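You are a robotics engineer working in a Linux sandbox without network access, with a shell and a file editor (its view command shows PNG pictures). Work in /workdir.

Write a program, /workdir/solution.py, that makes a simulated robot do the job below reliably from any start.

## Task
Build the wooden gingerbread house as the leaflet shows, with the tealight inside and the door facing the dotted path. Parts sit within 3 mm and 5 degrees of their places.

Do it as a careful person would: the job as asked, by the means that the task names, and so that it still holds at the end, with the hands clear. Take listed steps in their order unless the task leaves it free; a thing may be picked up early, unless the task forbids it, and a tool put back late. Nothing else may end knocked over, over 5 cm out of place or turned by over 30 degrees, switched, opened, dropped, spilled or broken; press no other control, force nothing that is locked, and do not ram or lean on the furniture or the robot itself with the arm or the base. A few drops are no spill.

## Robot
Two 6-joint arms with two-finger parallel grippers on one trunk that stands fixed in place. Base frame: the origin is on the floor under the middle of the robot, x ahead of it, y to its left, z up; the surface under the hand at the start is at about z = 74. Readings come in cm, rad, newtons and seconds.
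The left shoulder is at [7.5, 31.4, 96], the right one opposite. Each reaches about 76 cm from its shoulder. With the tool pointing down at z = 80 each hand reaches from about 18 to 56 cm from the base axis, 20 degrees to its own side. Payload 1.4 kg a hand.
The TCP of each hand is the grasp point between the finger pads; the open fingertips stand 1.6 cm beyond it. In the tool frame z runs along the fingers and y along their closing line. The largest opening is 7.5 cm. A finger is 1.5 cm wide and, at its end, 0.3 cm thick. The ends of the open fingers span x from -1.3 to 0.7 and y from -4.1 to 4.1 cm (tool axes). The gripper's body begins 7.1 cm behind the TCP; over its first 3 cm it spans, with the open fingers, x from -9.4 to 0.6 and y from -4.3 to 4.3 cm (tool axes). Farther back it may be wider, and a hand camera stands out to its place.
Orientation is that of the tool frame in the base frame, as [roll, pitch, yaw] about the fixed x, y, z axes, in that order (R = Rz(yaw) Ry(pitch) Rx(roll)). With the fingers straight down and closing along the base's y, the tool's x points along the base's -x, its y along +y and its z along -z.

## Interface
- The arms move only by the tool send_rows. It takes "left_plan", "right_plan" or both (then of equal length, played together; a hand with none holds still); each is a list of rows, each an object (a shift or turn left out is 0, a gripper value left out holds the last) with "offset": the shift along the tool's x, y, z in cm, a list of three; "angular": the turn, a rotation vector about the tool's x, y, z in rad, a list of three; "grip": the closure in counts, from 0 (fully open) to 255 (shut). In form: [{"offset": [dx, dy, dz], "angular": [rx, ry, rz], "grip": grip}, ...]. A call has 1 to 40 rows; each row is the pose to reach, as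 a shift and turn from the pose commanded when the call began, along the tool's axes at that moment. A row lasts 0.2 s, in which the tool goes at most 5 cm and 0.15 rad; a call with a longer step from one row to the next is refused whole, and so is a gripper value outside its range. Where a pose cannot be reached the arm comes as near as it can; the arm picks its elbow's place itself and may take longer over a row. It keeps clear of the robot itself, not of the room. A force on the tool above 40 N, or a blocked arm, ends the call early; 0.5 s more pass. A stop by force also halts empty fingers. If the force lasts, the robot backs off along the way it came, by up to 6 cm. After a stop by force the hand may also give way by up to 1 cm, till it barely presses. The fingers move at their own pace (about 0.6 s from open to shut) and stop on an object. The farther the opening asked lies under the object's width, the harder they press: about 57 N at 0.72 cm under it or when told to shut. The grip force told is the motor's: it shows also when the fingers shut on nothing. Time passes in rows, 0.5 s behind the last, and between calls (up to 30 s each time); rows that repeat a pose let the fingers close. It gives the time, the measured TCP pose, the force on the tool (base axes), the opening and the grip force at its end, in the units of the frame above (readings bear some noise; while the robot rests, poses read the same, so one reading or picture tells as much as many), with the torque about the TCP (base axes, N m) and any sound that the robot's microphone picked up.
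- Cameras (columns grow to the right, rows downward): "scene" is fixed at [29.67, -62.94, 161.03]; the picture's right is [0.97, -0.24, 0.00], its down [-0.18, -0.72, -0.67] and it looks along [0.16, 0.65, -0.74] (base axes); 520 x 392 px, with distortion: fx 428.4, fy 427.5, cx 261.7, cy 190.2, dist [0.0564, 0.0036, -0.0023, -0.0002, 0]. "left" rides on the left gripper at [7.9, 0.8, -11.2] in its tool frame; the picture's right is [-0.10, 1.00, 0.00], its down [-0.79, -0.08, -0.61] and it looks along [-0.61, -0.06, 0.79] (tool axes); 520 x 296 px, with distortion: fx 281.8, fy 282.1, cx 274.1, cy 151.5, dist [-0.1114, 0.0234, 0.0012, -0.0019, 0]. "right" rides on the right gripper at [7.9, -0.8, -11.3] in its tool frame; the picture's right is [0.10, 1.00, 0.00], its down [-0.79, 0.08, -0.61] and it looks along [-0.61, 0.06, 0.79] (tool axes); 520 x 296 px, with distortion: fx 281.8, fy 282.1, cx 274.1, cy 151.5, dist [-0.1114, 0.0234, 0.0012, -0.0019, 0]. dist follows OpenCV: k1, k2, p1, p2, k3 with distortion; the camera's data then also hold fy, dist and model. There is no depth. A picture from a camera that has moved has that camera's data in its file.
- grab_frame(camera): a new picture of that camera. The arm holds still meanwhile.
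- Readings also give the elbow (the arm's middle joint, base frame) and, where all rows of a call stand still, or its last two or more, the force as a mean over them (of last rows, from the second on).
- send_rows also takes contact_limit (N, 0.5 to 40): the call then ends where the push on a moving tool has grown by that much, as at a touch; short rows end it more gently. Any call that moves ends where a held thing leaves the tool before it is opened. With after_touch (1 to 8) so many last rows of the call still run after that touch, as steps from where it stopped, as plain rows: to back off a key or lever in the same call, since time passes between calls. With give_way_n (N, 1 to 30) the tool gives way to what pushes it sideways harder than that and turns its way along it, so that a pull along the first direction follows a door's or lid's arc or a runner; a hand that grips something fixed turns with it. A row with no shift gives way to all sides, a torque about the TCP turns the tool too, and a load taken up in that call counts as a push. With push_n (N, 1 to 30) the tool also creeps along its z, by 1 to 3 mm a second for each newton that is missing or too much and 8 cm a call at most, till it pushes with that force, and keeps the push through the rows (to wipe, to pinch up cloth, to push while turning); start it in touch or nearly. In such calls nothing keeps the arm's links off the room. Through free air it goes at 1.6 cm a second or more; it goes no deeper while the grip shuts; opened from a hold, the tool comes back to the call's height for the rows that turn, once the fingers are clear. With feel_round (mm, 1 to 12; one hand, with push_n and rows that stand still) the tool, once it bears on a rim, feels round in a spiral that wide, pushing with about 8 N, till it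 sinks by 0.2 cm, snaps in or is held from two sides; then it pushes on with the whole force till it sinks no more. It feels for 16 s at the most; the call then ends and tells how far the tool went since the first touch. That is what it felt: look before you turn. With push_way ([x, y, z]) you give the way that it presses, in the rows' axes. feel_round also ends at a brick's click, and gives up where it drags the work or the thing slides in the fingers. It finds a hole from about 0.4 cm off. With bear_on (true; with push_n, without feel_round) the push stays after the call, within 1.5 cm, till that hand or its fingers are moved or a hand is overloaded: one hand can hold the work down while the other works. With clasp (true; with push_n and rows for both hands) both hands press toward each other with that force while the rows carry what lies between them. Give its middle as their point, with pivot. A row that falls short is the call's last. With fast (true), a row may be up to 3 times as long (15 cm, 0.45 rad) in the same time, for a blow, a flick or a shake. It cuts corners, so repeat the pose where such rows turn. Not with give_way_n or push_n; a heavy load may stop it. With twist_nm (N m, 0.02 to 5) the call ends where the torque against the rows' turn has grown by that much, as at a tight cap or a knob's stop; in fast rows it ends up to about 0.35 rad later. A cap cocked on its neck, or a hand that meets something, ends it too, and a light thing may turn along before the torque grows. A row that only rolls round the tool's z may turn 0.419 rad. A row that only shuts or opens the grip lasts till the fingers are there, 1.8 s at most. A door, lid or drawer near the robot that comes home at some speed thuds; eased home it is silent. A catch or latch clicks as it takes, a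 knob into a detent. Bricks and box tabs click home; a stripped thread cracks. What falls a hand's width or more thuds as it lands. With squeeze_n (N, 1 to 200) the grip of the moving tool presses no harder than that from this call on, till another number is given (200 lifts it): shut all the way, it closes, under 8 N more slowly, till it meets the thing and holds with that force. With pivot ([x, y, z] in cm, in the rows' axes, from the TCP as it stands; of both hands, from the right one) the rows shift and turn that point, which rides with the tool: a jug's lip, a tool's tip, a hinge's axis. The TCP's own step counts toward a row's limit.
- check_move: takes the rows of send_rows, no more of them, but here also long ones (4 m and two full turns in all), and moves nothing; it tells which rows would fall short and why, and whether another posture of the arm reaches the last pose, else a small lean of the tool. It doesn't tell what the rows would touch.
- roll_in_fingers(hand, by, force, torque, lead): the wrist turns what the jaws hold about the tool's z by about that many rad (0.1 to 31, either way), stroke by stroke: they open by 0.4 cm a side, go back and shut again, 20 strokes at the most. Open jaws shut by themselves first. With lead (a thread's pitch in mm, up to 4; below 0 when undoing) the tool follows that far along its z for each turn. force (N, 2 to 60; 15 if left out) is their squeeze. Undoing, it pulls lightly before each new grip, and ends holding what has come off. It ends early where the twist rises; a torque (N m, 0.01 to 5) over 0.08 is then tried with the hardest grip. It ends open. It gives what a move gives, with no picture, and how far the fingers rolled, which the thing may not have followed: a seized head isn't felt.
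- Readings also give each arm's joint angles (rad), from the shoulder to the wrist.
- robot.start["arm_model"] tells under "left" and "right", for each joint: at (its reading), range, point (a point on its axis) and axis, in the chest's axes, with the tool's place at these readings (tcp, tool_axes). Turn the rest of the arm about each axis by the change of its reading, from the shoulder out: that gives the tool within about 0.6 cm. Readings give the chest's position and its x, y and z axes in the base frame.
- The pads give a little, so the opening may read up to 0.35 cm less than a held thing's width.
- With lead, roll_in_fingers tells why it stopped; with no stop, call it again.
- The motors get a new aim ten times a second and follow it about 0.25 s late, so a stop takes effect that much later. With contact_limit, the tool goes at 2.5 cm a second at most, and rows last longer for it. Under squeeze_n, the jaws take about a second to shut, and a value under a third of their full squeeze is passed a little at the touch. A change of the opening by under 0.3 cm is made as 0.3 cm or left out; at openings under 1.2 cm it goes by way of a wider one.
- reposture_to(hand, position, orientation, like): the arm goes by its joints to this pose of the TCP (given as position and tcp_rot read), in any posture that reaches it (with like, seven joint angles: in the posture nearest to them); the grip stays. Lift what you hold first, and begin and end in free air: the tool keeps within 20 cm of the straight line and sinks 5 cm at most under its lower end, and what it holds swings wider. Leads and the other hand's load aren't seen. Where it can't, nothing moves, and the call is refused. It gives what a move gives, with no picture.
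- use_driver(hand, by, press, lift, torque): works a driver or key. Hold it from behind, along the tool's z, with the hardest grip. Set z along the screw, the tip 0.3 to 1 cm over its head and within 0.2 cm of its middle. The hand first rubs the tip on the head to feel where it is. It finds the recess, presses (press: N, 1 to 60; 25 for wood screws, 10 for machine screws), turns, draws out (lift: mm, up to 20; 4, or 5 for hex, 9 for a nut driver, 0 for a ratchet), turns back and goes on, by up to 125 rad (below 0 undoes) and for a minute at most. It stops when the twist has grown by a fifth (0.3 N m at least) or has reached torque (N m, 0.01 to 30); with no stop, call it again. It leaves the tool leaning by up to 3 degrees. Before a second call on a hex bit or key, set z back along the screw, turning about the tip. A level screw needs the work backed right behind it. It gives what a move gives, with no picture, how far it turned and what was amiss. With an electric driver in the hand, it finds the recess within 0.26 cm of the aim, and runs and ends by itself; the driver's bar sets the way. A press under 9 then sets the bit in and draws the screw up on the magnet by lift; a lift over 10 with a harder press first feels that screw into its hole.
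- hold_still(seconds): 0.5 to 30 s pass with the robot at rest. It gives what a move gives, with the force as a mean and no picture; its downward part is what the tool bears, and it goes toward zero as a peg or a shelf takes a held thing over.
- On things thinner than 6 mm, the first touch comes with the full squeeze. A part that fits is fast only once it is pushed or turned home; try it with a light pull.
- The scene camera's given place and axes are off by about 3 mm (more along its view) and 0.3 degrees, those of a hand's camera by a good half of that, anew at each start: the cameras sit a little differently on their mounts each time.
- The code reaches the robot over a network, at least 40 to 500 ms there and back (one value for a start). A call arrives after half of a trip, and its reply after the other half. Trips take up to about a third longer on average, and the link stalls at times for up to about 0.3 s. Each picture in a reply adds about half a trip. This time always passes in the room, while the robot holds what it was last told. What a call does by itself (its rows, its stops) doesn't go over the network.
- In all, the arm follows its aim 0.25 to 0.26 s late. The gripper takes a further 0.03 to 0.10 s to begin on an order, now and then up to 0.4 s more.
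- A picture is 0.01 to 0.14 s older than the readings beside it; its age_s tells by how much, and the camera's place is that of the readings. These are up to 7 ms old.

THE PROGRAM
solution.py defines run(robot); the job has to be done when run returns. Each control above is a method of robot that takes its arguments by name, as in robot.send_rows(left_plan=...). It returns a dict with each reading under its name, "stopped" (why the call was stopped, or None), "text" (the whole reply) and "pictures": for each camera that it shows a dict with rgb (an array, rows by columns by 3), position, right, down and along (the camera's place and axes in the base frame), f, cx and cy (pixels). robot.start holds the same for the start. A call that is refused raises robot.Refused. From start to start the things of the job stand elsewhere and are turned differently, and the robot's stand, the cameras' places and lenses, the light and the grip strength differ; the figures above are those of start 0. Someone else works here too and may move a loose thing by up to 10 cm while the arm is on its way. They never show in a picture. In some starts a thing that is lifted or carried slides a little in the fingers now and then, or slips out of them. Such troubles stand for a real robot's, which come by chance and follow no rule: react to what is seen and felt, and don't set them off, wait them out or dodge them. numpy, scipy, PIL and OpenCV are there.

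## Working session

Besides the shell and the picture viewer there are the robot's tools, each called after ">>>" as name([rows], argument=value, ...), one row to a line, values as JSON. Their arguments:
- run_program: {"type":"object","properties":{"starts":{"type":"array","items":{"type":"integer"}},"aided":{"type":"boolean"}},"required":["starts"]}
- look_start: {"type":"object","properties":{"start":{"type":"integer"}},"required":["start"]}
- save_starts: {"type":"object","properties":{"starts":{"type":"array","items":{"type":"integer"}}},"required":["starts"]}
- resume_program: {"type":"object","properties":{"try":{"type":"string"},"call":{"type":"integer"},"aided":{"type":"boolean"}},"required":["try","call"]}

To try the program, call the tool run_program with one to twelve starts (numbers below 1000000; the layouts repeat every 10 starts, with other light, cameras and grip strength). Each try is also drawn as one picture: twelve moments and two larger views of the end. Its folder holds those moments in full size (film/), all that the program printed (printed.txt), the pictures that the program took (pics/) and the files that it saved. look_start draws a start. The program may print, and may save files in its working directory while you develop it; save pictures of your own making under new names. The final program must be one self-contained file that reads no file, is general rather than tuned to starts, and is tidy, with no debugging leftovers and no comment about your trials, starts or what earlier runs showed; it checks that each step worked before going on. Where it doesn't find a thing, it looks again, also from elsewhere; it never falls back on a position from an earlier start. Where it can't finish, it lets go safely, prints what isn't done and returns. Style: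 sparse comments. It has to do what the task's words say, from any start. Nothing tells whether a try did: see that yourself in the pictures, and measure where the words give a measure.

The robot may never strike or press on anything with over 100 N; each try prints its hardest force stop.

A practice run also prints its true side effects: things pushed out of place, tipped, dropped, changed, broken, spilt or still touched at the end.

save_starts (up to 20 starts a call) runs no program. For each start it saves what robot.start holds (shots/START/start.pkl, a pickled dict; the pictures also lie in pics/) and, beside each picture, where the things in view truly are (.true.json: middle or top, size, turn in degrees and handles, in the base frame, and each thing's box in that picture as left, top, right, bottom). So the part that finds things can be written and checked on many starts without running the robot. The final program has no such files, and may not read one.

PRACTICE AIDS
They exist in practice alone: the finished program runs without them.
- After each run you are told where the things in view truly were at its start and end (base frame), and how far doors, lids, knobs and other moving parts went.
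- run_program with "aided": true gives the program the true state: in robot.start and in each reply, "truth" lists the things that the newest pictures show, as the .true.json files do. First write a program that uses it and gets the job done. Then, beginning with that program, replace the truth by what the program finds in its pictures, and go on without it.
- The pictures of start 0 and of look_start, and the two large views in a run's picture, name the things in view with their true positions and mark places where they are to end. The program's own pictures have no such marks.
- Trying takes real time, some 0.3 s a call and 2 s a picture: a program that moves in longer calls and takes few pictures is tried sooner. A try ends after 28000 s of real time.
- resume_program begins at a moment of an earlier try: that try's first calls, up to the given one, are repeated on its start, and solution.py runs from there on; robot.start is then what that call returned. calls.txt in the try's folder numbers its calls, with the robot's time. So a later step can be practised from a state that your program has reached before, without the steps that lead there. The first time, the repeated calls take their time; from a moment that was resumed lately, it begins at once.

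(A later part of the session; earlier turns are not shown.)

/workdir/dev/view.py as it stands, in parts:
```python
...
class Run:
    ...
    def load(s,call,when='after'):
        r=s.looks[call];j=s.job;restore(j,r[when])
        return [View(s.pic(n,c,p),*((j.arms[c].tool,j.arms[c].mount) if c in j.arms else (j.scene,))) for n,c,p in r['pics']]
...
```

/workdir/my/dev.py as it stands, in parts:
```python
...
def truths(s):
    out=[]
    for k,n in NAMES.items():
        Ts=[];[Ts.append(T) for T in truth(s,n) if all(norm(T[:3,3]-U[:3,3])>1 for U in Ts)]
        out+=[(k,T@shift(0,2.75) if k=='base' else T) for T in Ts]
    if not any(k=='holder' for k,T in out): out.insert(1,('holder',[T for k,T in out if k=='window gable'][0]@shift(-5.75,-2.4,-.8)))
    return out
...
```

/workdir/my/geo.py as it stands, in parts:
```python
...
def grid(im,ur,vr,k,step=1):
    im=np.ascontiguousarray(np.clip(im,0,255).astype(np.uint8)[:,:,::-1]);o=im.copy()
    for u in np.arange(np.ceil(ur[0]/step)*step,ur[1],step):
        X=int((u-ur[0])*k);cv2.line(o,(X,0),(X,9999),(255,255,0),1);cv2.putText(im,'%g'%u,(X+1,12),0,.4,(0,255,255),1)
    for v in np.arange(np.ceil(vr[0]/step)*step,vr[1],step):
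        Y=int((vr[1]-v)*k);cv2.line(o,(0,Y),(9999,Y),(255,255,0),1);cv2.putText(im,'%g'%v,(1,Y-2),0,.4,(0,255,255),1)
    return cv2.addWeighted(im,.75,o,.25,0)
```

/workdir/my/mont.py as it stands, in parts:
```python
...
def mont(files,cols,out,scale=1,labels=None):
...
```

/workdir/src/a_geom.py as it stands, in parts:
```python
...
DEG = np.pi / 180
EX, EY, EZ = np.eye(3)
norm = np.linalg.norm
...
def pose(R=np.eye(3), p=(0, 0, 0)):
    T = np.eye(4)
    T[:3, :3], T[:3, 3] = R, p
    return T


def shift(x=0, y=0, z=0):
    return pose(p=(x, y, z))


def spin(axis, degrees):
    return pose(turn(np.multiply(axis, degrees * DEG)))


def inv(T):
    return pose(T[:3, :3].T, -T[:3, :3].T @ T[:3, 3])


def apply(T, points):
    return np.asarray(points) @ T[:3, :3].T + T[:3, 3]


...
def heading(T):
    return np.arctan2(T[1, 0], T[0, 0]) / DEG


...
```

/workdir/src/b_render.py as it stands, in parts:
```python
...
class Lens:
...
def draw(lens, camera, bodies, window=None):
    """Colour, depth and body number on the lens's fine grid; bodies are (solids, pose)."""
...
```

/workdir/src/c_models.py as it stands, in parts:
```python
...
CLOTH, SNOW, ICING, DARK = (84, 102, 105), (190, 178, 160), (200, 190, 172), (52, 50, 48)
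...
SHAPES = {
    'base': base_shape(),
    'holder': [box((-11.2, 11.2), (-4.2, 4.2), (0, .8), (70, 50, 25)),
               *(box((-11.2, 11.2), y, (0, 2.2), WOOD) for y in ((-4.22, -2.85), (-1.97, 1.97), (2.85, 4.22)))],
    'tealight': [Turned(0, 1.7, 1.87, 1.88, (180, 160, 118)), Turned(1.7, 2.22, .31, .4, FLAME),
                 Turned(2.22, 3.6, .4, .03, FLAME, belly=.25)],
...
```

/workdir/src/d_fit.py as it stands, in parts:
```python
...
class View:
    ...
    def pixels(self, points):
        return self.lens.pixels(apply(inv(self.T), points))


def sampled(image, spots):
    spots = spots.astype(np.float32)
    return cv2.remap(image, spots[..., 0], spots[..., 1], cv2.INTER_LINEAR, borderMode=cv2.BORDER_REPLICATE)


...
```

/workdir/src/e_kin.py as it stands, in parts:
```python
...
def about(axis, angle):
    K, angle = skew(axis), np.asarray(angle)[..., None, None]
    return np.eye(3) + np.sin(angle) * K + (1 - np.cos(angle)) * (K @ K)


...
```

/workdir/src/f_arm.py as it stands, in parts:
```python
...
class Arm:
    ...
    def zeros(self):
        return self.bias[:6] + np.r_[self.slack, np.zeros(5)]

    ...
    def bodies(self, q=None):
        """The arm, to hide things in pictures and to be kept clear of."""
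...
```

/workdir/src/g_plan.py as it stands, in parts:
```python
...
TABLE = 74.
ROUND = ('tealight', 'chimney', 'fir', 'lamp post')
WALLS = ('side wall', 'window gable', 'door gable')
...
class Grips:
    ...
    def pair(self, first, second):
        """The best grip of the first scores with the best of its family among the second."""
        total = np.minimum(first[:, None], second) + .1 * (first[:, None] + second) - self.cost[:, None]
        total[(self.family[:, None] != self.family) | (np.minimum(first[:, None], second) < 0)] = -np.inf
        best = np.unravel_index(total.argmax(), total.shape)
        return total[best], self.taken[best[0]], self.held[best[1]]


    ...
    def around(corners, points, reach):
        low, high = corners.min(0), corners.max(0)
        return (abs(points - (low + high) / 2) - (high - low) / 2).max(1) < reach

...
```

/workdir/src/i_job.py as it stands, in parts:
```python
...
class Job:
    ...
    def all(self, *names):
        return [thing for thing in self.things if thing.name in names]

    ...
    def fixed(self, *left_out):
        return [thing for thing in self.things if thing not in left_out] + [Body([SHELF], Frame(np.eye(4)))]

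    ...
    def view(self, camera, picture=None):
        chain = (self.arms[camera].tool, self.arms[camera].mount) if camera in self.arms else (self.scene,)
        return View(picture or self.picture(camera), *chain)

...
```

>>> run_program(starts=[100,101,102,103,104,105,106,107,108,109], aided=true)

```text
start 100: the program ran to its end; ended at 36 s after 15 calls; force stops 0; side effects: none; picture: runs/015_start100/film.png
truly, at the start (base frame, cm): snowy house base middle [57.7, 2.4, 77.8], turned -84.0 degrees; door gable middle [59.1, 37.8, 81.0], turned -82.0 degrees; window gable middle [60.6, 26.3, 81.0], turned -82.0 degrees; side wall middle [54.3, 37.2, 77.9], turned -82.0 degrees; side wall middle [55.8, 25.7, 77.9], turned -82.0 degrees; roof panel middle [51.6, -17.4, 75.2], turned -88.0 degrees; roof panel middle [51.2, -29.5, 75.2], turned -91.0 degrees; ridge bar middle [67.7, -17.9, 75.2], turned -12.0 degrees; chimney middle [62.7, -34.8, 75.6], turned -100.0 degrees; battery tealight middle [42.5, 11.2, 75.8], turned -110.0 degrees; wooden fir middle [36.4, 19.5, 77.1], turned -61.0 degrees; wooden fir middle [44.5, 29.1, 77.1], turned -108.0 degrees; striped lamp post middle [49.1, 35.9, 77.1], turned -84.0 degrees
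truly, at the end (base frame, cm): snowy house base middle [57.7, 2.4, 77.8], turned -84.0 degrees; door gable middle [59.1, 37.8, 81.0], turned -82.0 degrees; window gable middle [60.6, 26.3, 81.0], turned -82.0 degrees; side wall middle [54.3, 37.2, 77.9], turned -82.0 degrees; side wall middle [55.8, 25.7, 77.9], turned -82.0 degrees; roof panel middle [51.6, -17.4, 75.2], turned -88.0 degrees; roof panel middle [51.2, -29.5, 75.2], turned -91.0 degrees; ridge bar middle [67.7, -17.9, 75.2], turned -12.0 degrees; chimney middle [62.7, -34.8, 75.6], turned -100.0 degrees; battery tealight middle [42.5, 11.2, 75.8], turned -110.0 degrees; wooden fir middle [36.4, 19.5, 77.1], turned -61.0 degrees; wooden fir middle [44.5, 29.1, 77.1], turned -108.0 degrees; striped lamp post middle [49.1, 35.9, 77.1], turned -84.0 degrees; slotted wall holder middle [57.4, 31.8, 75.1], turned -82.0 degrees
step 0 call 2 t 1
stops)
    ~~~~~~~~~~^^^^^^^
  File "solution.py", line 1405, in new
    r = old(self, *a, **k)
  File "solution.py", line 861, in travel
    self.follow(path[1:])
    ~~~~~~~~~~~^^^^^^^^^^
  File "solution.py", line 1405, in new
    r = old(self, *a, **k)
  File "solution.py", line 848, in follow
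    self.send([path[0] + lead[0], *aims, aims[-1], aims[-1], path[-1] + self.sag])
    ~~~~~~~~~^^^^^^^^^^^^^^^^^^^^^^^^^^^^^^^^^^^^^^^^^^^^^^^^^^^^^^^^^^^^^^^^^^^^^
  File "solution.py", line 838, in send
    raise Trouble(f'{self.side} arm: {why}')
<run_path>.Trouble: left arm: the move fell short

calls 15 t 10

start 101: the program ran to its end; ended at 29 s after 13 calls; force stops 0; side effects: none; picture: runs/015_start101/film.png
truly, at the start (base frame, cm): snowy house base middle [52.3, 2.9, 77.8], turned -96.0 degrees; door gable middle [58.1, 33.5, 81.0], turned -90.0 degrees; window gable middle [58.0, 21.9, 81.0], turned -90.0 degrees; side wall middle [53.3, 33.5, 77.9], turned -90.0 degrees; side wall middle [53.2, 21.9, 77.9], turned -90.0 degrees; roof panel middle [50.8, -14.8, 75.2], turned -93.0 degrees; roof panel middle [42.7, -31.0, 75.2], turned -110.0 degrees; ridge bar middle [63.0, -18.6, 75.2], turned 3.0 degrees; chimney middle [56.5, -30.3, 75.6], turned -103.0 degrees; battery tealight middle [36.0, 15.1, 75.8], turned -97.0 degrees; wooden fir middle [39.0, 21.1, 77.1], turned -107.0 degrees; wooden fir middle [36.9, 30.1, 77.1], turned -119.0 degrees; striped lamp post middle [47.2, 35.9, 77.1], turned -85.0 degrees; slotted wall holder middle [55.7, 27.7, 75.1], turned -90.0 degrees
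truly, at the end (base frame, cm): snowy house base middle [52.3, 2.9, 77.8], turned -96.0 degrees; door gable middle [58.1, 33.5, 81.0], turned -90.0 degrees; window gable middle [58.0, 21.9, 81.0], turned -90.0 degrees; side wall middle [53.3, 33.5, 77.9], turned -90.0 degrees; side wall middle [53.2, 21.9, 77.9], turned -90.0 degrees; roof panel middle [50.8, -14.8, 75.2], turned -93.0 degrees; roof panel middle [42.7, -31.0, 75.2], turned -110.0 degrees; ridge bar middle [63.0, -18.6, 75.2], turned 3.0 degrees; chimney middle [56.5, -30.3, 75.6], turned -103.0 degrees; battery tealight middle [36.0, 15.1, 75.8], turned -97.0 degrees; wooden fir middle [39.0, 21.1, 77.1], turned -107.0 degrees; wooden fir middle [36.9, 30.1, 77.1], turned -119.0 degrees; striped lamp post middle [47.2, 35.9, 77.1], turned -85.0 degrees; slotted wall holder middle [55.7, 27.7, 75.1], turned -90.0 degrees
step 0 call 2 t 1
on.py", line 1156, in go
    stops = route(arm, q, self.fixed(arm.held) + other.bodies())
  File "solution.py", line 1045, in route
    if all(clear(*leg) for leg in zip(way, way[1:])):
       ~~~^^^^^^^^^^^^^^^^^^^^^^^^^^^^^^^^^^^^^^^^^^
  File "solution.py", line 1045, in <genexpr>
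    if all(clear(*leg) for leg in zip(way, way[1:])):
           ~~~~~^^^^^^
  File "solution.py", line 1036, in clear
    centres = arm.balls(np.linspace(a, b, int(length(a, b) / 2) + 2), arm.width)[0]
                                          ~~~^^^^^^^^^^^^^^^^^^
ValueError: cannot convert float NaN to integer

calls 13 t 9

start 102: the program ran to its end; ended at 33 s after 15 calls; force stops 0; side effects: none; picture: runs/015_start102/film.png
truly, at the start (base frame, cm): snowy house base middle [49.2, 2.3, 77.8], turned -100.0 degrees; door gable middle [59.1, 33.8, 81.0], turned -80.0 degrees; window gable middle [61.2, 22.4, 81.0], turned -80.0 degrees; side wall middle [54.4, 33.0, 77.9], turned -80.0 degrees; side wall middle [56.5, 21.6, 77.9], turned -80.0 degrees; roof panel middle [45.3, -15.3, 75.2], turned -91.0 degrees; roof panel middle [45.9, -31.0, 75.2], turned -79.0 degrees; ridge bar middle [59.2, -18.1, 75.2], turned -22.0 degrees; chimney middle [71.6, -30.7, 75.6], turned -102.0 degrees; battery tealight middle [47.0, 17.5, 75.8], turned -90.0 degrees; wooden fir middle [43.5, 23.9, 77.1], turned -68.0 degrees; wooden fir middle [43.1, 30.4, 77.1], turned -84.0 degrees; striped lamp post middle [47.7, 36.3, 77.1], turned -67.0 degrees; slotted wall holder middle [57.8, 27.7, 75.1], turned -80.0 degrees
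truly, at the end (base frame, cm): snowy house base middle [49.2, 2.3, 77.8], turned -100.0 degrees; door gable middle [59.1, 33.8, 81.0], turned -80.0 degrees; window gable middle [61.2, 22.4, 81.0], turned -80.0 degrees; side wall middle [54.4, 33.0, 77.9], turned -80.0 degrees; side wall middle [56.5, 21.6, 77.9], turned -80.0 degrees; roof panel middle [45.3, -15.3, 75.2], turned -91.0 degrees; roof panel middle [45.9, -31.0, 75.2], turned -79.0 degrees; ridge bar middle [59.2, -18.1, 75.2], turned -22.0 degrees; chimney middle [71.6, -30.7, 75.6], turned -102.0 degrees; battery tealight middle [47.0, 17.5, 75.8], turned -90.0 degrees; wooden fir middle [43.5, 23.9, 77.1], turned -68.0 degrees; wooden fir middle [43.1, 30.4, 77.1], turned -84.0 degrees; striped lamp post middle [47.7, 36.3, 77.1], turned -67.0 degrees; slotted wall holder middle [57.8, 27.7, 75.1], turned -80.0 degrees
step 0 call 2 t 1
stops)
    ~~~~~~~~~~^^^^^^^
  File "solution.py", line 1405, in new
    r = old(self, *a, **k)
  File "solution.py", line 861, in travel
    self.follow(path[1:])
    ~~~~~~~~~~~^^^^^^^^^^
  File "solution.py", line 1405, in new
    r = old(self, *a, **k)
  File "solution.py", line 848, in follow
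    self.send([path[0] + lead[0], *aims, aims[-1], aims[-1], path[-1] + self.sag])
    ~~~~~~~~~^^^^^^^^^^^^^^^^^^^^^^^^^^^^^^^^^^^^^^^^^^^^^^^^^^^^^^^^^^^^^^^^^^^^^
  File "solution.py", line 838, in send
    raise Trouble(f'{self.side} arm: {why}')
<run_path>.Trouble: left arm: the move fell short

calls 15 t 11

start 103: the program ran to its end; ended at 29 s after 13 calls; force stops 0; side effects: none; picture: runs/015_start103/film.png
truly, at the start (base frame, cm): snowy house base middle [50.6, 2.1, 77.8], turned -86.0 degrees; door gable middle [63.8, 31.9, 81.0], turned -93.0 degrees; window gable middle [63.2, 20.3, 81.0], turned -93.0 degrees; side wall middle [59.0, 32.1, 77.9], turned -93.0 degrees; side wall middle [58.4, 20.5, 77.9], turned -93.0 degrees; roof panel middle [47.3, -16.4, 75.2], turned -84.0 degrees; roof panel middle [47.0, -31.9, 75.2], turned -81.0 degrees; ridge bar middle [67.1, -14.1, 75.2], turned 16.0 degrees; chimney middle [57.7, -33.7, 75.6], turned -82.0 degrees; battery tealight middle [35.6, 12.3, 75.8], turned -95.0 degrees; wooden fir middle [37.5, 22.6, 77.1], turned -112.0 degrees; wooden fir middle [36.4, 29.9, 77.1], turned -114.0 degrees; striped lamp post middle [49.9, 39.3, 77.1], turned -108.0 degrees; slotted wall holder middle [61.1, 26.2, 75.1], turned -93.0 degrees
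truly, at the end (base frame, cm): snowy house base middle [50.6, 2.1, 77.8], turned -86.0 degrees; door gable middle [63.8, 31.9, 81.0], turned -93.0 degrees; window gable middle [63.2, 20.3, 81.0], turned -93.0 degrees; side wall middle [59.0, 32.1, 77.9], turned -93.0 degrees; side wall middle [58.4, 20.5, 77.9], turned -93.0 degrees; roof panel middle [47.3, -16.4, 75.2], turned -84.0 degrees; roof panel middle [47.0, -31.9, 75.2], turned -81.0 degrees; ridge bar middle [67.1, -14.1, 75.2], turned 16.0 degrees; chimney middle [57.7, -33.7, 75.6], turned -82.0 degrees; battery tealight middle [35.6, 12.3, 75.8], turned -95.0 degrees; wooden fir middle [37.5, 22.6, 77.1], turned -112.0 degrees; wooden fir middle [36.4, 29.9, 77.1], turned -114.0 degrees; striped lamp post middle [49.9, 39.3, 77.1], turned -108.0 degrees; slotted wall holder middle [61.1, 26.2, 75.1], turned -93.0 degrees
step 0 call 2 t 1
on.py", line 1156, in go
    stops = route(arm, q, self.fixed(arm.held) + other.bodies())
  File "solution.py", line 1045, in route
    if all(clear(*leg) for leg in zip(way, way[1:])):
       ~~~^^^^^^^^^^^^^^^^^^^^^^^^^^^^^^^^^^^^^^^^^^
  File "solution.py", line 1045, in <genexpr>
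    if all(clear(*leg) for leg in zip(way, way[1:])):
           ~~~~~^^^^^^
  File "solution.py", line 1036, in clear
    centres = arm.balls(np.linspace(a, b, int(length(a, b) / 2) + 2), arm.width)[0]
                                          ~~~^^^^^^^^^^^^^^^^^^
ValueError: cannot convert float NaN to integer

calls 13 t 9

start 104: the program ran to its end; ended at 32 s after 15 calls; force stops 0; side effects: none; picture: runs/015_start104/film.png
truly, at the start (base frame, cm): snowy house base middle [57.1, 3.1, 77.8], turned -85.0 degrees; door gable middle [59.7, 34.1, 81.0], turned -80.0 degrees; window gable middle [61.8, 22.7, 81.0], turned -80.0 degrees; side wall middle [55.0, 33.3, 77.9], turned -80.0 degrees; side wall middle [57.1, 21.9, 77.9], turned -80.0 degrees; roof panel middle [44.4, -17.3, 75.2], turned -93.0 degrees; roof panel middle [45.6, -31.8, 75.2], turned -70.0 degrees; ridge bar middle [65.2, -17.5, 75.2], turned -15.0 degrees; chimney middle [73.3, -18.6, 75.6], turned -84.0 degrees; battery tealight middle [44.4, 18.9, 75.8], turned -110.0 degrees; wooden fir middle [35.1, 18.6, 77.1], turned -126.0 degrees; wooden fir middle [38.4, 26.6, 77.1], turned -71.0 degrees; striped lamp post middle [48.2, 41.4, 77.1], turned -101.0 degrees; slotted wall holder middle [58.4, 28.0, 75.1], turned -80.0 degrees
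truly, at the end (base frame, cm): snowy house base middle [57.1, 3.1, 77.8], turned -85.0 degrees; door gable middle [59.7, 34.1, 81.0], turned -80.0 degrees; window gable middle [61.8, 22.7, 81.0], turned -80.0 degrees; side wall middle [55.0, 33.3, 77.9], turned -80.0 degrees; side wall middle [57.1, 21.9, 77.9], turned -80.0 degrees; roof panel middle [44.4, -17.3, 75.2], turned -93.0 degrees; roof panel middle [45.6, -31.8, 75.2], turned -70.0 degrees; ridge bar middle [65.2, -17.5, 75.2], turned -15.0 degrees; chimney middle [73.3, -18.6, 75.6], turned -84.0 degrees; battery tealight middle [44.4, 18.9, 75.8], turned -110.0 degrees; wooden fir middle [35.1, 18.6, 77.1], turned -126.0 degrees; wooden fir middle [38.4, 26.6, 77.1], turned -71.0 degrees; striped lamp post middle [48.2, 41.4, 77.1], turned -101.0 degrees; slotted wall holder middle [58.4, 28.0, 75.1], turned -80.0 degrees
step 0 call 2 t 1
stops)
    ~~~~~~~~~~^^^^^^^
  File "solution.py", line 1405, in new
    r = old(self, *a, **k)
  File "solution.py", line 861, in travel
    self.follow(path[1:])
    ~~~~~~~~~~~^^^^^^^^^^
  File "solution.py", line 1405, in new
    r = old(self, *a, **k)
  File "solution.py", line 848, in follow
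    self.send([path[0] + lead[0], *aims, aims[-1], aims[-1], path[-1] + self.sag])
    ~~~~~~~~~^^^^^^^^^^^^^^^^^^^^^^^^^^^^^^^^^^^^^^^^^^^^^^^^^^^^^^^^^^^^^^^^^^^^^
  File "solution.py", line 838, in send
    raise Trouble(f'{self.side} arm: {why}')
<run_path>.Trouble: left arm: the move fell short

calls 15 t 10

start 105: the program ran to its end; ended at 34 s after 15 calls; force stops 0; side effects: none; picture: runs/015_start105/film.png
truly, at the start (base frame, cm): snowy house base middle [50.4, 3.5, 77.8], turned -92.0 degrees; door gable middle [63.1, 33.5, 81.0], turned -82.0 degrees; window gable middle [64.7, 22.0, 81.0], turned -82.0 degrees; side wall middle [58.3, 32.9, 77.9], turned -82.0 degrees; side wall middle [59.9, 21.4, 77.9], turned -82.0 degrees; roof panel middle [44.0, -14.6, 75.2], turned -89.0 degrees; roof panel middle [40.3, -27.1, 75.2], turned -87.0 degrees; ridge bar middle [61.5, -17.3, 75.2], turned -38.0 degrees; chimney middle [65.0, -33.6, 75.6], turned -63.0 degrees; battery tealight middle [45.2, 17.7, 75.8], turned -84.0 degrees; wooden fir middle [49.0, 23.5, 77.1], turned -59.0 degrees; wooden fir middle [35.5, 26.7, 77.1], turned -113.0 degrees; striped lamp post middle [47.9, 28.9, 77.1], turned -69.0 degrees; slotted wall holder middle [61.5, 27.4, 75.1], turned -82.0 degrees
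truly, at the end (base frame, cm): snowy house base middle [50.4, 3.5, 77.8], turned -92.0 degrees; door gable middle [63.1, 33.5, 81.0], turned -82.0 degrees; window gable middle [64.7, 22.0, 81.0], turned -82.0 degrees; side wall middle [58.3, 32.9, 77.9], turned -82.0 degrees; side wall middle [59.9, 21.4, 77.9], turned -82.0 degrees; roof panel middle [44.0, -14.6, 75.2], turned -89.0 degrees; roof panel middle [40.3, -27.1, 75.2], turned -87.0 degrees; ridge bar middle [61.5, -17.3, 75.2], turned -38.0 degrees; chimney middle [65.0, -33.6, 75.6], turned -63.0 degrees; battery tealight middle [45.2, 17.7, 75.8], turned -84.0 degrees; wooden fir middle [49.0, 23.5, 77.1], turned -59.0 degrees; wooden fir middle [35.5, 26.7, 77.1], turned -113.0 degrees; striped lamp post middle [47.9, 28.9, 77.1], turned -69.0 degrees; slotted wall holder middle [61.5, 27.4, 75.1], turned -82.0 degrees
step 0 call 2 t 1
stops)
    ~~~~~~~~~~^^^^^^^
  File "solution.py", line 1405, in new
    r = old(self, *a, **k)
  File "solution.py", line 861, in travel
    self.follow(path[1:])
    ~~~~~~~~~~~^^^^^^^^^^
  File "solution.py", line 1405, in new
    r = old(self, *a, **k)
  File "solution.py", line 848, in follow
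    self.send([path[0] + lead[0], *aims, aims[-1], aims[-1], path[-1] + self.sag])
    ~~~~~~~~~^^^^^^^^^^^^^^^^^^^^^^^^^^^^^^^^^^^^^^^^^^^^^^^^^^^^^^^^^^^^^^^^^^^^^
  File "solution.py", line 838, in send
    raise Trouble(f'{self.side} arm: {why}')
<run_path>.Trouble: left arm: the move fell short

calls 15 t 11

start 106: the program ran to its end; ended at 36 s after 15 calls; force stops 0; side effects: none; picture: runs/015_start106/film.png
truly, at the start (base frame, cm): snowy house base middle [54.8, 3.3, 77.8], turned -90.0 degrees; door gable middle [60.4, 34.4, 81.0], turned -85.0 degrees; window gable middle [61.4, 22.9, 81.0], turned -85.0 degrees; side wall middle [55.6, 34.0, 77.9], turned -85.0 degrees; side wall middle [56.6, 22.4, 77.9], turned -85.0 degrees; roof panel middle [45.7, -15.5, 75.2], turned -71.0 degrees; roof panel middle [43.4, -29.5, 75.2], turned -99.0 degrees; ridge bar middle [63.4, -20.0, 75.2], turned 12.0 degrees; chimney middle [73.3, -25.9, 75.6], turned -58.0 degrees; battery tealight middle [38.3, 11.2, 75.8], turned -59.0 degrees; wooden fir middle [40.2, 19.3, 77.1], turned -96.0 degrees; wooden fir middle [40.5, 32.8, 77.1], turned -110.0 degrees; striped lamp post middle [47.3, 29.3, 77.1], turned -117.0 degrees
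truly, at the end (base frame, cm): snowy house base middle [54.8, 3.3, 77.8], turned -90.0 degrees; door gable middle [60.4, 34.4, 81.0], turned -85.0 degrees; window gable middle [61.4, 22.9, 81.0], turned -85.0 degrees; side wall middle [55.6, 34.0, 77.9], turned -85.0 degrees; side wall middle [56.6, 22.4, 77.9], turned -85.0 degrees; roof panel middle [45.7, -15.5, 75.2], turned -71.0 degrees; roof panel middle [43.4, -29.5, 75.2], turned -99.0 degrees; ridge bar middle [63.4, -20.0, 75.2], turned 12.0 degrees; chimney middle [73.3, -25.9, 75.6], turned -58.0 degrees; battery tealight middle [38.3, 11.2, 75.8], turned -59.0 degrees; wooden fir middle [40.2, 19.3, 77.1], turned -96.0 degrees; wooden fir middle [40.5, 32.8, 77.1], turned -110.0 degrees; striped lamp post middle [47.3, 29.3, 77.1], turned -117.0 degrees; slotted wall holder middle [58.5, 28.4, 75.1], turned -85.0 degrees
step 0 call 2 t 1
stops)
    ~~~~~~~~~~^^^^^^^
  File "solution.py", line 1405, in new
    r = old(self, *a, **k)
  File "solution.py", line 861, in travel
    self.follow(path[1:])
    ~~~~~~~~~~~^^^^^^^^^^
  File "solution.py", line 1405, in new
    r = old(self, *a, **k)
  File "solution.py", line 848, in follow
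    self.send([path[0] + lead[0], *aims, aims[-1], aims[-1], path[-1] + self.sag])
    ~~~~~~~~~^^^^^^^^^^^^^^^^^^^^^^^^^^^^^^^^^^^^^^^^^^^^^^^^^^^^^^^^^^^^^^^^^^^^^
  File "solution.py", line 838, in send
    raise Trouble(f'{self.side} arm: {why}')
<run_path>.Trouble: left arm: the move fell short

calls 15 t 11

start 107: the program ran to its end; ended at 29 s after 13 calls; force stops 0; side effects: none; picture: runs/015_start107/film.png
truly, at the start (base frame, cm): snowy house base middle [49.0, 0.3, 77.8], turned -91.0 degrees; door gable middle [60.8, 30.7, 81.0], turned -98.0 degrees; window gable middle [59.2, 19.2, 81.0], turned -98.0 degrees; side wall middle [56.1, 31.4, 77.9], turned -98.0 degrees; side wall middle [54.5, 19.9, 77.9], turned -98.0 degrees; roof panel middle [47.8, -17.0, 75.2], turned -95.0 degrees; roof panel middle [44.9, -29.8, 75.2], turned -95.0 degrees; ridge bar middle [63.0, -18.6, 75.2], turned -14.0 degrees; chimney middle [71.7, -29.1, 75.6], turned -73.0 degrees; battery tealight middle [45.6, 14.9, 75.8], turned -112.0 degrees; wooden fir middle [40.4, 22.2, 77.1], turned -53.0 degrees; wooden fir middle [47.7, 25.4, 77.1], turned -65.0 degrees; striped lamp post middle [37.5, 28.2, 77.1], turned -89.0 degrees; slotted wall holder middle [57.6, 25.3, 75.1], turned -98.0 degrees
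truly, at the end (base frame, cm): snowy house base middle [49.0, 0.3, 77.8], turned -91.0 degrees; door gable middle [60.8, 30.7, 81.0], turned -98.0 degrees; window gable middle [59.2, 19.2, 81.0], turned -98.0 degrees; side wall middle [56.1, 31.4, 77.9], turned -98.0 degrees; side wall middle [54.5, 19.9, 77.9], turned -98.0 degrees; roof panel middle [47.8, -17.0, 75.2], turned -95.0 degrees; roof panel middle [44.9, -29.8, 75.2], turned -95.0 degrees; ridge bar middle [63.0, -18.6, 75.2], turned -14.0 degrees; chimney middle [71.7, -29.1, 75.6], turned -73.0 degrees; battery tealight middle [45.6, 14.9, 75.8], turned -112.0 degrees; wooden fir middle [40.4, 22.2, 77.1], turned -53.0 degrees; wooden fir middle [47.7, 25.4, 77.1], turned -65.0 degrees; striped lamp post middle [37.5, 28.2, 77.1], turned -89.0 degrees; slotted wall holder middle [57.6, 25.3, 75.1], turned -98.0 degrees
step 0 call 2 t 1
on.py", line 1156, in go
    stops = route(arm, q, self.fixed(arm.held) + other.bodies())
  File "solution.py", line 1045, in route
    if all(clear(*leg) for leg in zip(way, way[1:])):
       ~~~^^^^^^^^^^^^^^^^^^^^^^^^^^^^^^^^^^^^^^^^^^
  File "solution.py", line 1045, in <genexpr>
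    if all(clear(*leg) for leg in zip(way, way[1:])):
           ~~~~~^^^^^^
  File "solution.py", line 1036, in clear
    centres = arm.balls(np.linspace(a, b, int(length(a, b) / 2) + 2), arm.width)[0]
                                          ~~~^^^^^^^^^^^^^^^^^^
ValueError: cannot convert float NaN to integer

calls 13 t 9

start 108: the program ran to its end; ended at 34 s after 15 calls; force stops 0; side effects: none; picture: runs/015_start108/film.png
truly, at the start (base frame, cm): snowy house base middle [49.3, 12.8, 77.8], turned -85.0 degrees; door gable middle [60.4, 43.9, 81.0], turned -68.0 degrees; window gable middle [64.8, 33.2, 81.0], turned -68.0 degrees; side wall middle [55.9, 42.1, 77.9], turned -68.0 degrees; side wall middle [60.4, 31.4, 77.9], turned -68.0 degrees; roof panel middle [46.3, -7.2, 75.2], turned -84.0 degrees; roof panel middle [50.1, -22.0, 75.2], turned -72.0 degrees; ridge bar middle [63.3, -6.4, 75.2], turned -13.0 degrees; chimney middle [64.5, -19.8, 75.6], turned -93.0 degrees; battery tealight middle [48.0, 29.2, 75.8], turned -120.0 degrees; wooden fir middle [39.5, 27.4, 77.1], turned -95.0 degrees; wooden fir middle [42.4, 38.7, 77.1], turned -58.0 degrees; striped lamp post middle [47.7, 42.6, 77.1], turned -54.0 degrees; slotted wall holder middle [60.4, 37.7, 75.1], turned -68.0 degrees
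truly, at the end (base frame, cm): snowy house base middle [49.3, 12.8, 77.8], turned -85.0 degrees; door gable middle [60.4, 43.9, 81.0], turned -68.0 degrees; window gable middle [64.8, 33.2, 81.0], turned -68.0 degrees; side wall middle [55.9, 42.1, 77.9], turned -68.0 degrees; side wall middle [60.4, 31.4, 77.9], turned -68.0 degrees; roof panel middle [46.3, -7.2, 75.2], turned -84.0 degrees; roof panel middle [50.1, -22.0, 75.2], turned -72.0 degrees; ridge bar middle [63.3, -6.4, 75.2], turned -13.0 degrees; chimney middle [64.5, -19.8, 75.6], turned -93.0 degrees; battery tealight middle [48.0, 29.2, 75.8], turned -120.0 degrees; wooden fir middle [39.5, 27.4, 77.1], turned -95.0 degrees; wooden fir middle [42.4, 38.7, 77.1], turned -58.0 degrees; striped lamp post middle [47.7, 42.6, 77.1], turned -54.0 degrees; slotted wall holder middle [60.4, 37.7, 75.1], turned -68.0 degrees
step 0 call 2 t 1
stops)
    ~~~~~~~~~~^^^^^^^
  File "solution.py", line 1405, in new
    r = old(self, *a, **k)
  File "solution.py", line 861, in travel
    self.follow(path[1:])
    ~~~~~~~~~~~^^^^^^^^^^
  File "solution.py", line 1405, in new
    r = old(self, *a, **k)
  File "solution.py", line 848, in follow
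    self.send([path[0] + lead[0], *aims, aims[-1], aims[-1], path[-1] + self.sag])
    ~~~~~~~~~^^^^^^^^^^^^^^^^^^^^^^^^^^^^^^^^^^^^^^^^^^^^^^^^^^^^^^^^^^^^^^^^^^^^^
  File "solution.py", line 838, in send
    raise Trouble(f'{self.side} arm: {why}')
<run_path>.Trouble: left arm: the move fell short

calls 15 t 10

start 109: the program ran to its end; ended at 33 s after 15 calls; force stops 0; side effects: none; picture: runs/015_start109/film.png
truly, at the start (base frame, cm): snowy house base middle [57.6, 2.3, 77.8], turned -100.0 degrees; door gable middle [61.1, 33.4, 81.0], turned -102.0 degrees; window gable middle [58.7, 22.0, 81.0], turned -102.0 degrees; side wall middle [56.4, 34.4, 77.9], turned -102.0 degrees; side wall middle [54.0, 23.1, 77.9], turned -102.0 degrees; roof panel middle [50.4, -16.6, 75.2], turned -100.0 degrees; roof panel middle [42.3, -30.3, 75.2], turned -89.0 degrees; ridge bar middle [61.8, -18.5, 75.2], turned -10.0 degrees; chimney middle [54.3, -30.1, 75.6], turned -79.0 degrees; battery tealight middle [43.1, 18.4, 75.8], turned -104.0 degrees; wooden fir middle [40.3, 24.7, 77.1], turned -83.0 degrees; wooden fir middle [42.1, 29.9, 77.1], turned -93.0 degrees; striped lamp post middle [46.1, 34.9, 77.1], turned -123.0 degrees
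truly, at the end (base frame, cm): snowy house base middle [57.6, 2.3, 77.8], turned -100.0 degrees; door gable middle [61.1, 33.4, 81.0], turned -102.0 degrees; window gable middle [58.7, 22.0, 81.0], turned -102.0 degrees; side wall middle [56.4, 34.4, 77.9], turned -102.0 degrees; side wall middle [54.0, 23.1, 77.9], turned -102.0 degrees; roof panel middle [50.4, -16.6, 75.2], turned -100.0 degrees; roof panel middle [42.3, -30.3, 75.2], turned -89.0 degrees; ridge bar middle [61.8, -18.5, 75.2], turned -10.0 degrees; chimney middle [54.3, -30.1, 75.6], turned -79.0 degrees; battery tealight middle [43.1, 18.4, 75.8], turned -104.0 degrees; wooden fir middle [40.3, 24.7, 77.1], turned -83.0 degrees; wooden fir middle [42.1, 29.9, 77.1], turned -93.0 degrees; striped lamp post middle [46.1, 34.9, 77.1], turned -123.0 degrees; slotted wall holder middle [57.6, 28.2, 75.1], turned -102.0 degrees
step 0 call 2 t 1
stops)
    ~~~~~~~~~~^^^^^^^
  File "solution.py", line 1405, in new
    r = old(self, *a, **k)
  File "solution.py", line 861, in travel
    self.follow(path[1:])
    ~~~~~~~~~~~^^^^^^^^^^
  File "solution.py", line 1405, in new
    r = old(self, *a, **k)
  File "solution.py", line 848, in follow
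    self.send([path[0] + lead[0], *aims, aims[-1], aims[-1], path[-1] + self.sag])
    ~~~~~~~~~^^^^^^^^^^^^^^^^^^^^^^^^^^^^^^^^^^^^^^^^^^^^^^^^^^^^^^^^^^^^^^^^^^^^^
  File "solution.py", line 838, in send
    raise Trouble(f'{self.side} arm: {why}')
<run_path>.Trouble: left arm: the move fell short

calls 15 t 9
```

```bash
cd /workdir && ls runs/015_start100/pics | grep png | tr '\n' ' ' && python -c "
import cv2,glob
from my.mont import mont
ims=[cv2.imread(sorted(glob.glob('runs/015_start%d/pics/*scene.png'%s))[1]) for s in range(100,110)]
mont(ims,4,'/tmp/v.png',.8,list(range(100,110)))
"
```

```text
000_left.png 000_right.png 000_scene.png 007_scene.png 010_left.png 012_left.png 015_left.png 017_left.png 
```

View /tmp/v.png

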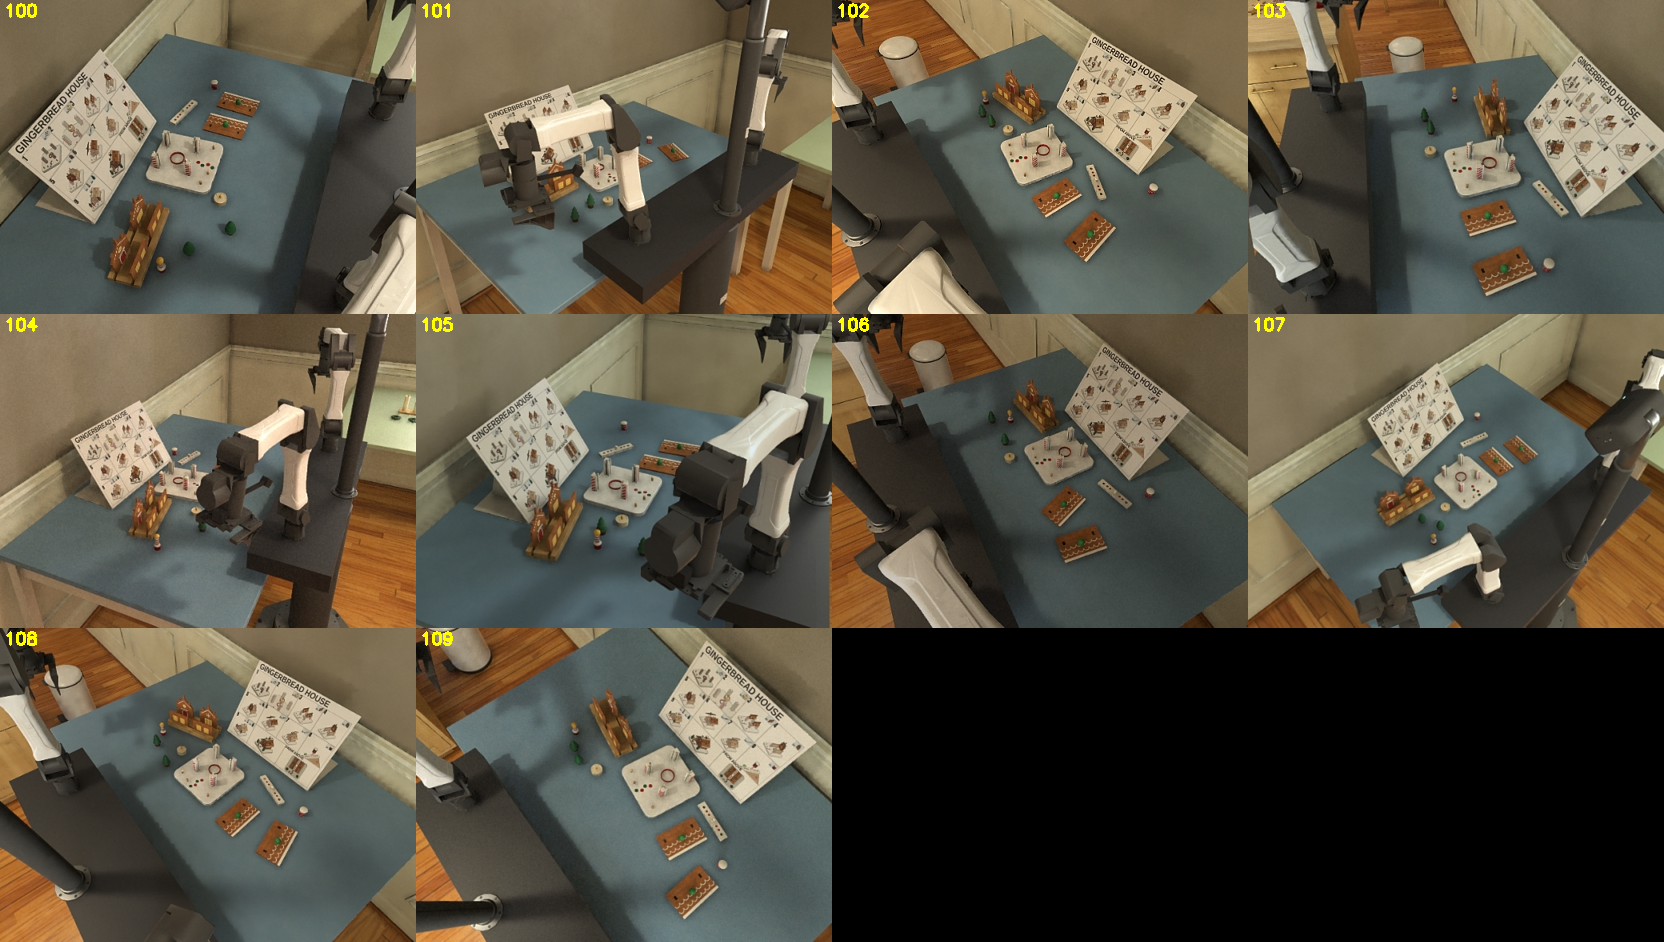

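```bash
cd /workdir && export OMP_NUM_THREADS=1 OPENBLAS_NUM_THREADS=1 && cat > src/h_find.py <<'EOF'


# ---------------------------------------------------------------- finding things

SIGHT = pose(np.transpose([EY, EZ, EX]))
WORKPLACE = (24, -48), (80, 58)


def on_table(spots):
    """Poses from rows of x, y and heading."""
    T = np.tile(np.eye(4), (len(spots), 1, 1))
    T[:, :3, :3], T[:, :2, 3], T[:, 2, 3] = about(EZ, spots[:, 2]), spots[:, :2], TABLE
    return T


class Backdrop:
    """A picture's colours, measured against the cloth, and where no known body shows in it."""

    def __init__(self, view, bodies):
        self.view, self.camera = view, view.T
        owner = draw(view.lens, view.T, [(body.solids, body.T) for body in bodies])[2][::Lens.FINE, ::Lens.FINE]
        free = cv2.erode(np.float32(owner < 0), np.ones((5, 5)), borderValue=0)
        table = np.mgrid[30:66:2, -40:50:2, TABLE:TABLE + 1].reshape(3, -1).T
        seen = sampled(np.dstack([view.rgb, free]), view.pixels(table)[None])[0]
        cloth = np.median(seen[seen[:, 3] > .5, :3], 0) if (seen[:, 3] > .5).sum() > 20 else CLOTH
        self.layers = np.dstack([shades(cv2.GaussianBlur(view.rgb, (0, 0), .7) * np.float32(CLOTH) / cloth), free])


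def shades(rgb):
    return (np.log(rgb + 25) @ np.array([[.3, 1.1, .5], [.3, -1.1, .5], [.3, 0, -1]])).astype(np.float32)


class Search:
    """Looks for a group of shapes by the colours at points on them and on the cloth around."""

    LENS = Lens(dict(rgb=np.empty((64, 64)), f=160, fy=160, cx=31.5, cy=31.5, dist=np.zeros(5)))

    def __init__(self, pieces, is_round=False):
        corners = np.vstack([apply(T, solid.corners) for solids, T in pieces for solid in solids])
        self.pieces, self.is_round, self.middle = pieces, is_round, (corners.min(0) + corners.max(0)) / 2
        self.radius = norm(corners - self.middle, axis=1).max()
        self.pattern = functools.cache(self.pattern)

    def pattern(self, azimuth, slope):
        halo = .45 + .06 * self.radius
        far = 5.2 * (self.radius + halo)
        camera = shift(*self.middle) @ spin(EZ, azimuth) @ spin(EY, slope) @ shift(-far) @ SIGHT
        colour, depth, owner = draw(self.LENS, camera, self.pieces)
        scale = 320 / far
        near = cv2.erode(depth, cv2.getStructuringElement(cv2.MORPH_ELLIPSE, (2 * int(halo * scale) + 1,) * 2))
        colour = shades(cv2.GaussianBlur(colour, (0, 0), .15 * scale))
        telling = (norm(colour - cv2.GaussianBlur(colour, (0, 0), scale), axis=2) + .08) * (near < 1e3)
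        some = np.random.default_rng(0).choice(telling.size, 500, p=telling.ravel() / telling.sum(dtype=float))
        points = self.LENS.grid.reshape(3, -1).T[some] * np.where(owner < 0, near, depth).ravel()[some, None]
        return apply(camera, points), colour.reshape(-1, 3)[some]

    def scores(self, backdrop, spots, count):
        poses = on_table(spots)
        way = poses[:, :3, :3] @ self.middle + poses[:, :3, 3] - backdrop.camera[:3, 3]
        azimuth = np.arctan2(way[:, 1], way[:, 0])
        if self.is_round:
            poses[:, :3, :3] = about(EZ, azimuth)
        azimuth = 0 * azimuth if self.is_round else azimuth - spots[:, 2]
        slope = np.arcsin(-way[:, 2] / norm(way, axis=1))
        kinds = (np.round(azimuth / DEG / 20) % 18 * 10 + np.round(slope / DEG / 12)).astype(int)
        poses, scores = (inv(backdrop.camera) @ poses).astype(np.float32), np.zeros(len(spots))
        for kind in np.unique(kinds):
            points, wanted = (part[:count] for part in self.pattern(kind // 10 * 20, kind % 10 * 12))
            for mine in np.array_split(np.flatnonzero(kinds == kind), (kinds == kind).sum() // 20000 + 1):
                seen = points.astype(np.float32) @ poses[mine, :3, :3].swapaxes(1, 2) + poses[mine, None, :3, 3]
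                seen = sampled(backdrop.layers, backdrop.view.lens.pixels(seen))
                scores[mine] = agreement(seen[..., :3], wanted, seen[..., 3:])
        return scores

    def best(self, backdrop, region, most=3):
        """The likeliest poses on the table within the region's corners, each with its score."""
        step = np.array([.5, .5, 7]) if self.is_round else np.array([1, 1, min(1.6 / self.radius, .25)])
        spots = np.mgrid[region[0][0]:region[1][0]:step[0], region[0][1]:region[1][1]:step[1],
                         0:2 * np.pi:step[2]].reshape(3, -1).T
        middles = backdrop.view.pixels(np.c_[spots[:, :2], np.full(len(spots), TABLE + self.middle[2])])
        spots = spots[(abs(middles / backdrop.view.lens.size[::-1] - .5) < .5).all(1)]
        if not len(spots):
            return []
        spots = spots[np.argsort(-self.scores(backdrop, spots, 40))[:2500]]
        spots, found, rng = spots[np.argsort(-self.scores(backdrop, spots, 200))], [], np.random.default_rng(0)
        while len(spots) and len(found) < 2 * most + 2:
            spot = spots[0]
            spots = spots[(norm(spots[:, :2] - spot[:2], axis=1) > 2) | (np.cos(spots[:, 2] - spot[2]) < .8)]
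            for size in (.6, .3, .12):
                tries = np.vstack([spot, spot + size * step * rng.normal(size=(60, 3))])
                scores = self.scores(backdrop, tries, 500)
                spot = tries[scores.argmax()]
            found.append((scores.max(), on_table(spot[None])[0]))
        return sorted(found, key=lambda pair: -pair[0])[:most]


def agreement(seen, wanted, free):
    total = free.sum(1, keepdims=True) + 1e-3
    a, b = (colours - (colours * free).sum(1, keepdims=True) / total * MEANOUT - (1-MEANOUT) * shades(np.float32(CLOTH)) for colours in (seen, wanted))
    ab, aa, bb = ((x * y * free).sum((1, 2)) for x, y in ((a, b), (a, a), (b, b)))
    alike = ab / np.sqrt(aa * bb + 1e-6) * np.sqrt(2 * np.sqrt(aa * bb) / (aa + bb + 1e-6))
    return alike * np.interp(total[:, 0, 0] / free.shape[1], (.3, .55, 1), (0, .9, 1))
MEANOUT=1
EOF
cat > my/det1.py <<'EOF'
from my.dev import *
import my.dev as D
from dev.view import Run
D.MEANOUT=float(sys.argv[1])
SL=[(-5.8,-2.4,'side wall'),(5.8,-2.4,'side wall'),(-5.8,2.4,'door gable'),(5.8,2.4,'window gable')]
S={n:Search([(SHAPES[n],np.eye(4))]+([(SHAPES[m],shift(x,y,.8)) for x,y,m in SL] if n=='holder' else []),n in ROUND) for n in SHAPES if n not in WALLS}
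for s in eval(sys.argv[2]):
    R=Run(f'015_start{s}');tr=truths(s%10)
    for c in list(R.looks)[:eval(sys.argv[3])]:
        v=R.load(c)[0];B=Backdrop(v,R.job.bodies()+R.job.fixed());out=[];t0=time.time()
        for n in S:
            f=S[n].best(B,WORKPLACE,4);tol=1.5 if c==5 else 4.5
            ok=[any(m==n and norm(T[:2,3]-U[:2,3])<tol and (n in ROUND or abs(np.sin((heading(T)-heading(U))*DEG/(1 if n=='ridge bar' else 2)))<.15) for m,U in tr) for sc,T in f]
            out.append('%s %2.0f/%2.0f'%(n[:4],100*max([sc for (sc,T),o in zip(f,ok) if o]+[0]),100*max([sc for (sc,T),o in zip(f,ok) if not o]+[0])))
        print(s,c,' '.join(out),'%.0fs'%(time.time()-t0),flush=True)
EOF
(python -m my.det1 1 "range(100,110)" 1 > /tmp/a.txt 2>&1 &) ; python -m my.det1 0.5 "range(100,110)" 1 > /tmp/b.txt 2>&1; sleep 3; cat /tmp/a.txt; echo; cat /tmp/b.txt
```

```text
100 5 base 86/51 hold 78/47 teal 90/61 roof 91/60 ridg 82/47 chim 88/66 fir 88/56 lamp 88/49 9s
101 5 base  0/45 hold  0/39 teal 85/59 roof 88/ 0 ridg  0/51 chim 76/53 fir 90/48 lamp  0/44 9s
102 5 base 85/55 hold 77/48 teal 84/69 roof 95/69 ridg 86/45 chim 92/72 fir 79/52 lamp 86/51 9s
103 5 base 79/51 hold 66/53 teal 87/67 roof 94/70 ridg 85/ 0 chim 92/71 fir 86/46 lamp 86/51 9s
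104 5 base 57/43 hold 73/49 teal 70/55 roof  0/39 ridg 69/ 0 chim 83/69 fir  0/52 lamp 81/46 8s
105 5 base 73/51 hold 73/ 0 teal 82/55 roof 84/ 0 ridg 76/53 chim 80/76 fir 68/54 lamp 87/44 8s
106 5 base 80/42 hold 68/72 teal 88/66 roof 94/ 0 ridg 81/46 chim 93/78 fir 83/51 lamp  0/83 8s
107 5 base 72/42 hold 76/51 teal 86/73 roof 87/ 0 ridg 74/ 0 chim 87/73 fir 83/52 lamp 75/38 8s
108 5 base 74/47 hold 76/69 teal 83/62 roof 93/ 0 ridg 82/47 chim 94/76 fir 86/54 lamp 84/51 8s
109 5 base 82/53 hold 75/63 teal 87/66 roof 92/66 ridg 80/45 chim 87/61 fir 72/50 lamp 82/57 8s

100 5 base 88/57 hold 84/66 teal 91/63 roof 93/70 ridg 84/57 chim 87/70 fir 92/51 lamp 88/56 9s
101 5 base  0/48 hold  0/46 teal 88/69 roof 90/ 0 ridg  0/55 chim 78/63 fir 92/75 lamp  0/49 9s
102 5 base 87/63 hold 84/ 0 teal 87/68 roof 95/77 ridg 87/60 chim 93/73 fir 84/ 0 lamp 86/62 9s
103 5 base 83/59 hold 78/67 teal 89/69 roof 95/77 ridg 87/59 chim 92/72 fir 89/68 lamp 88/63 9s
104 5 base 62/54 hold 81/65 teal 74/62 roof  0/59 ridg 74/ 0 chim 84/71 fir  0/50 lamp 85/56 8s
105 5 base 77/60 hold 82/66 teal 86/62 roof 87/ 0 ridg 81/ 0 chim 82/75 fir 75/62 lamp 88/56 8s
106 5 base 83/54 hold  0/81 teal 90/66 roof 96/ 0 ridg 84/57 chim 94/77 fir 87/87 lamp  0/86 9s
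107 5 base 76/50 hold 84/73 teal 89/69 roof 91/70 ridg 78/ 0 chim 88/71 fir 89/ 0 lamp 79/57 9s
108 5 base 79/54 hold 84/66 teal 84/65 roof 95/76 ridg 86/56 chim 94/77 fir 90/ 0 lamp 87/64 8s
109 5 base 85/65 hold 82/73 teal 91/64 roof 94/75 ridg 83/55 chim 89/72 fir 81/ 0 lamp 84/69 9s
```

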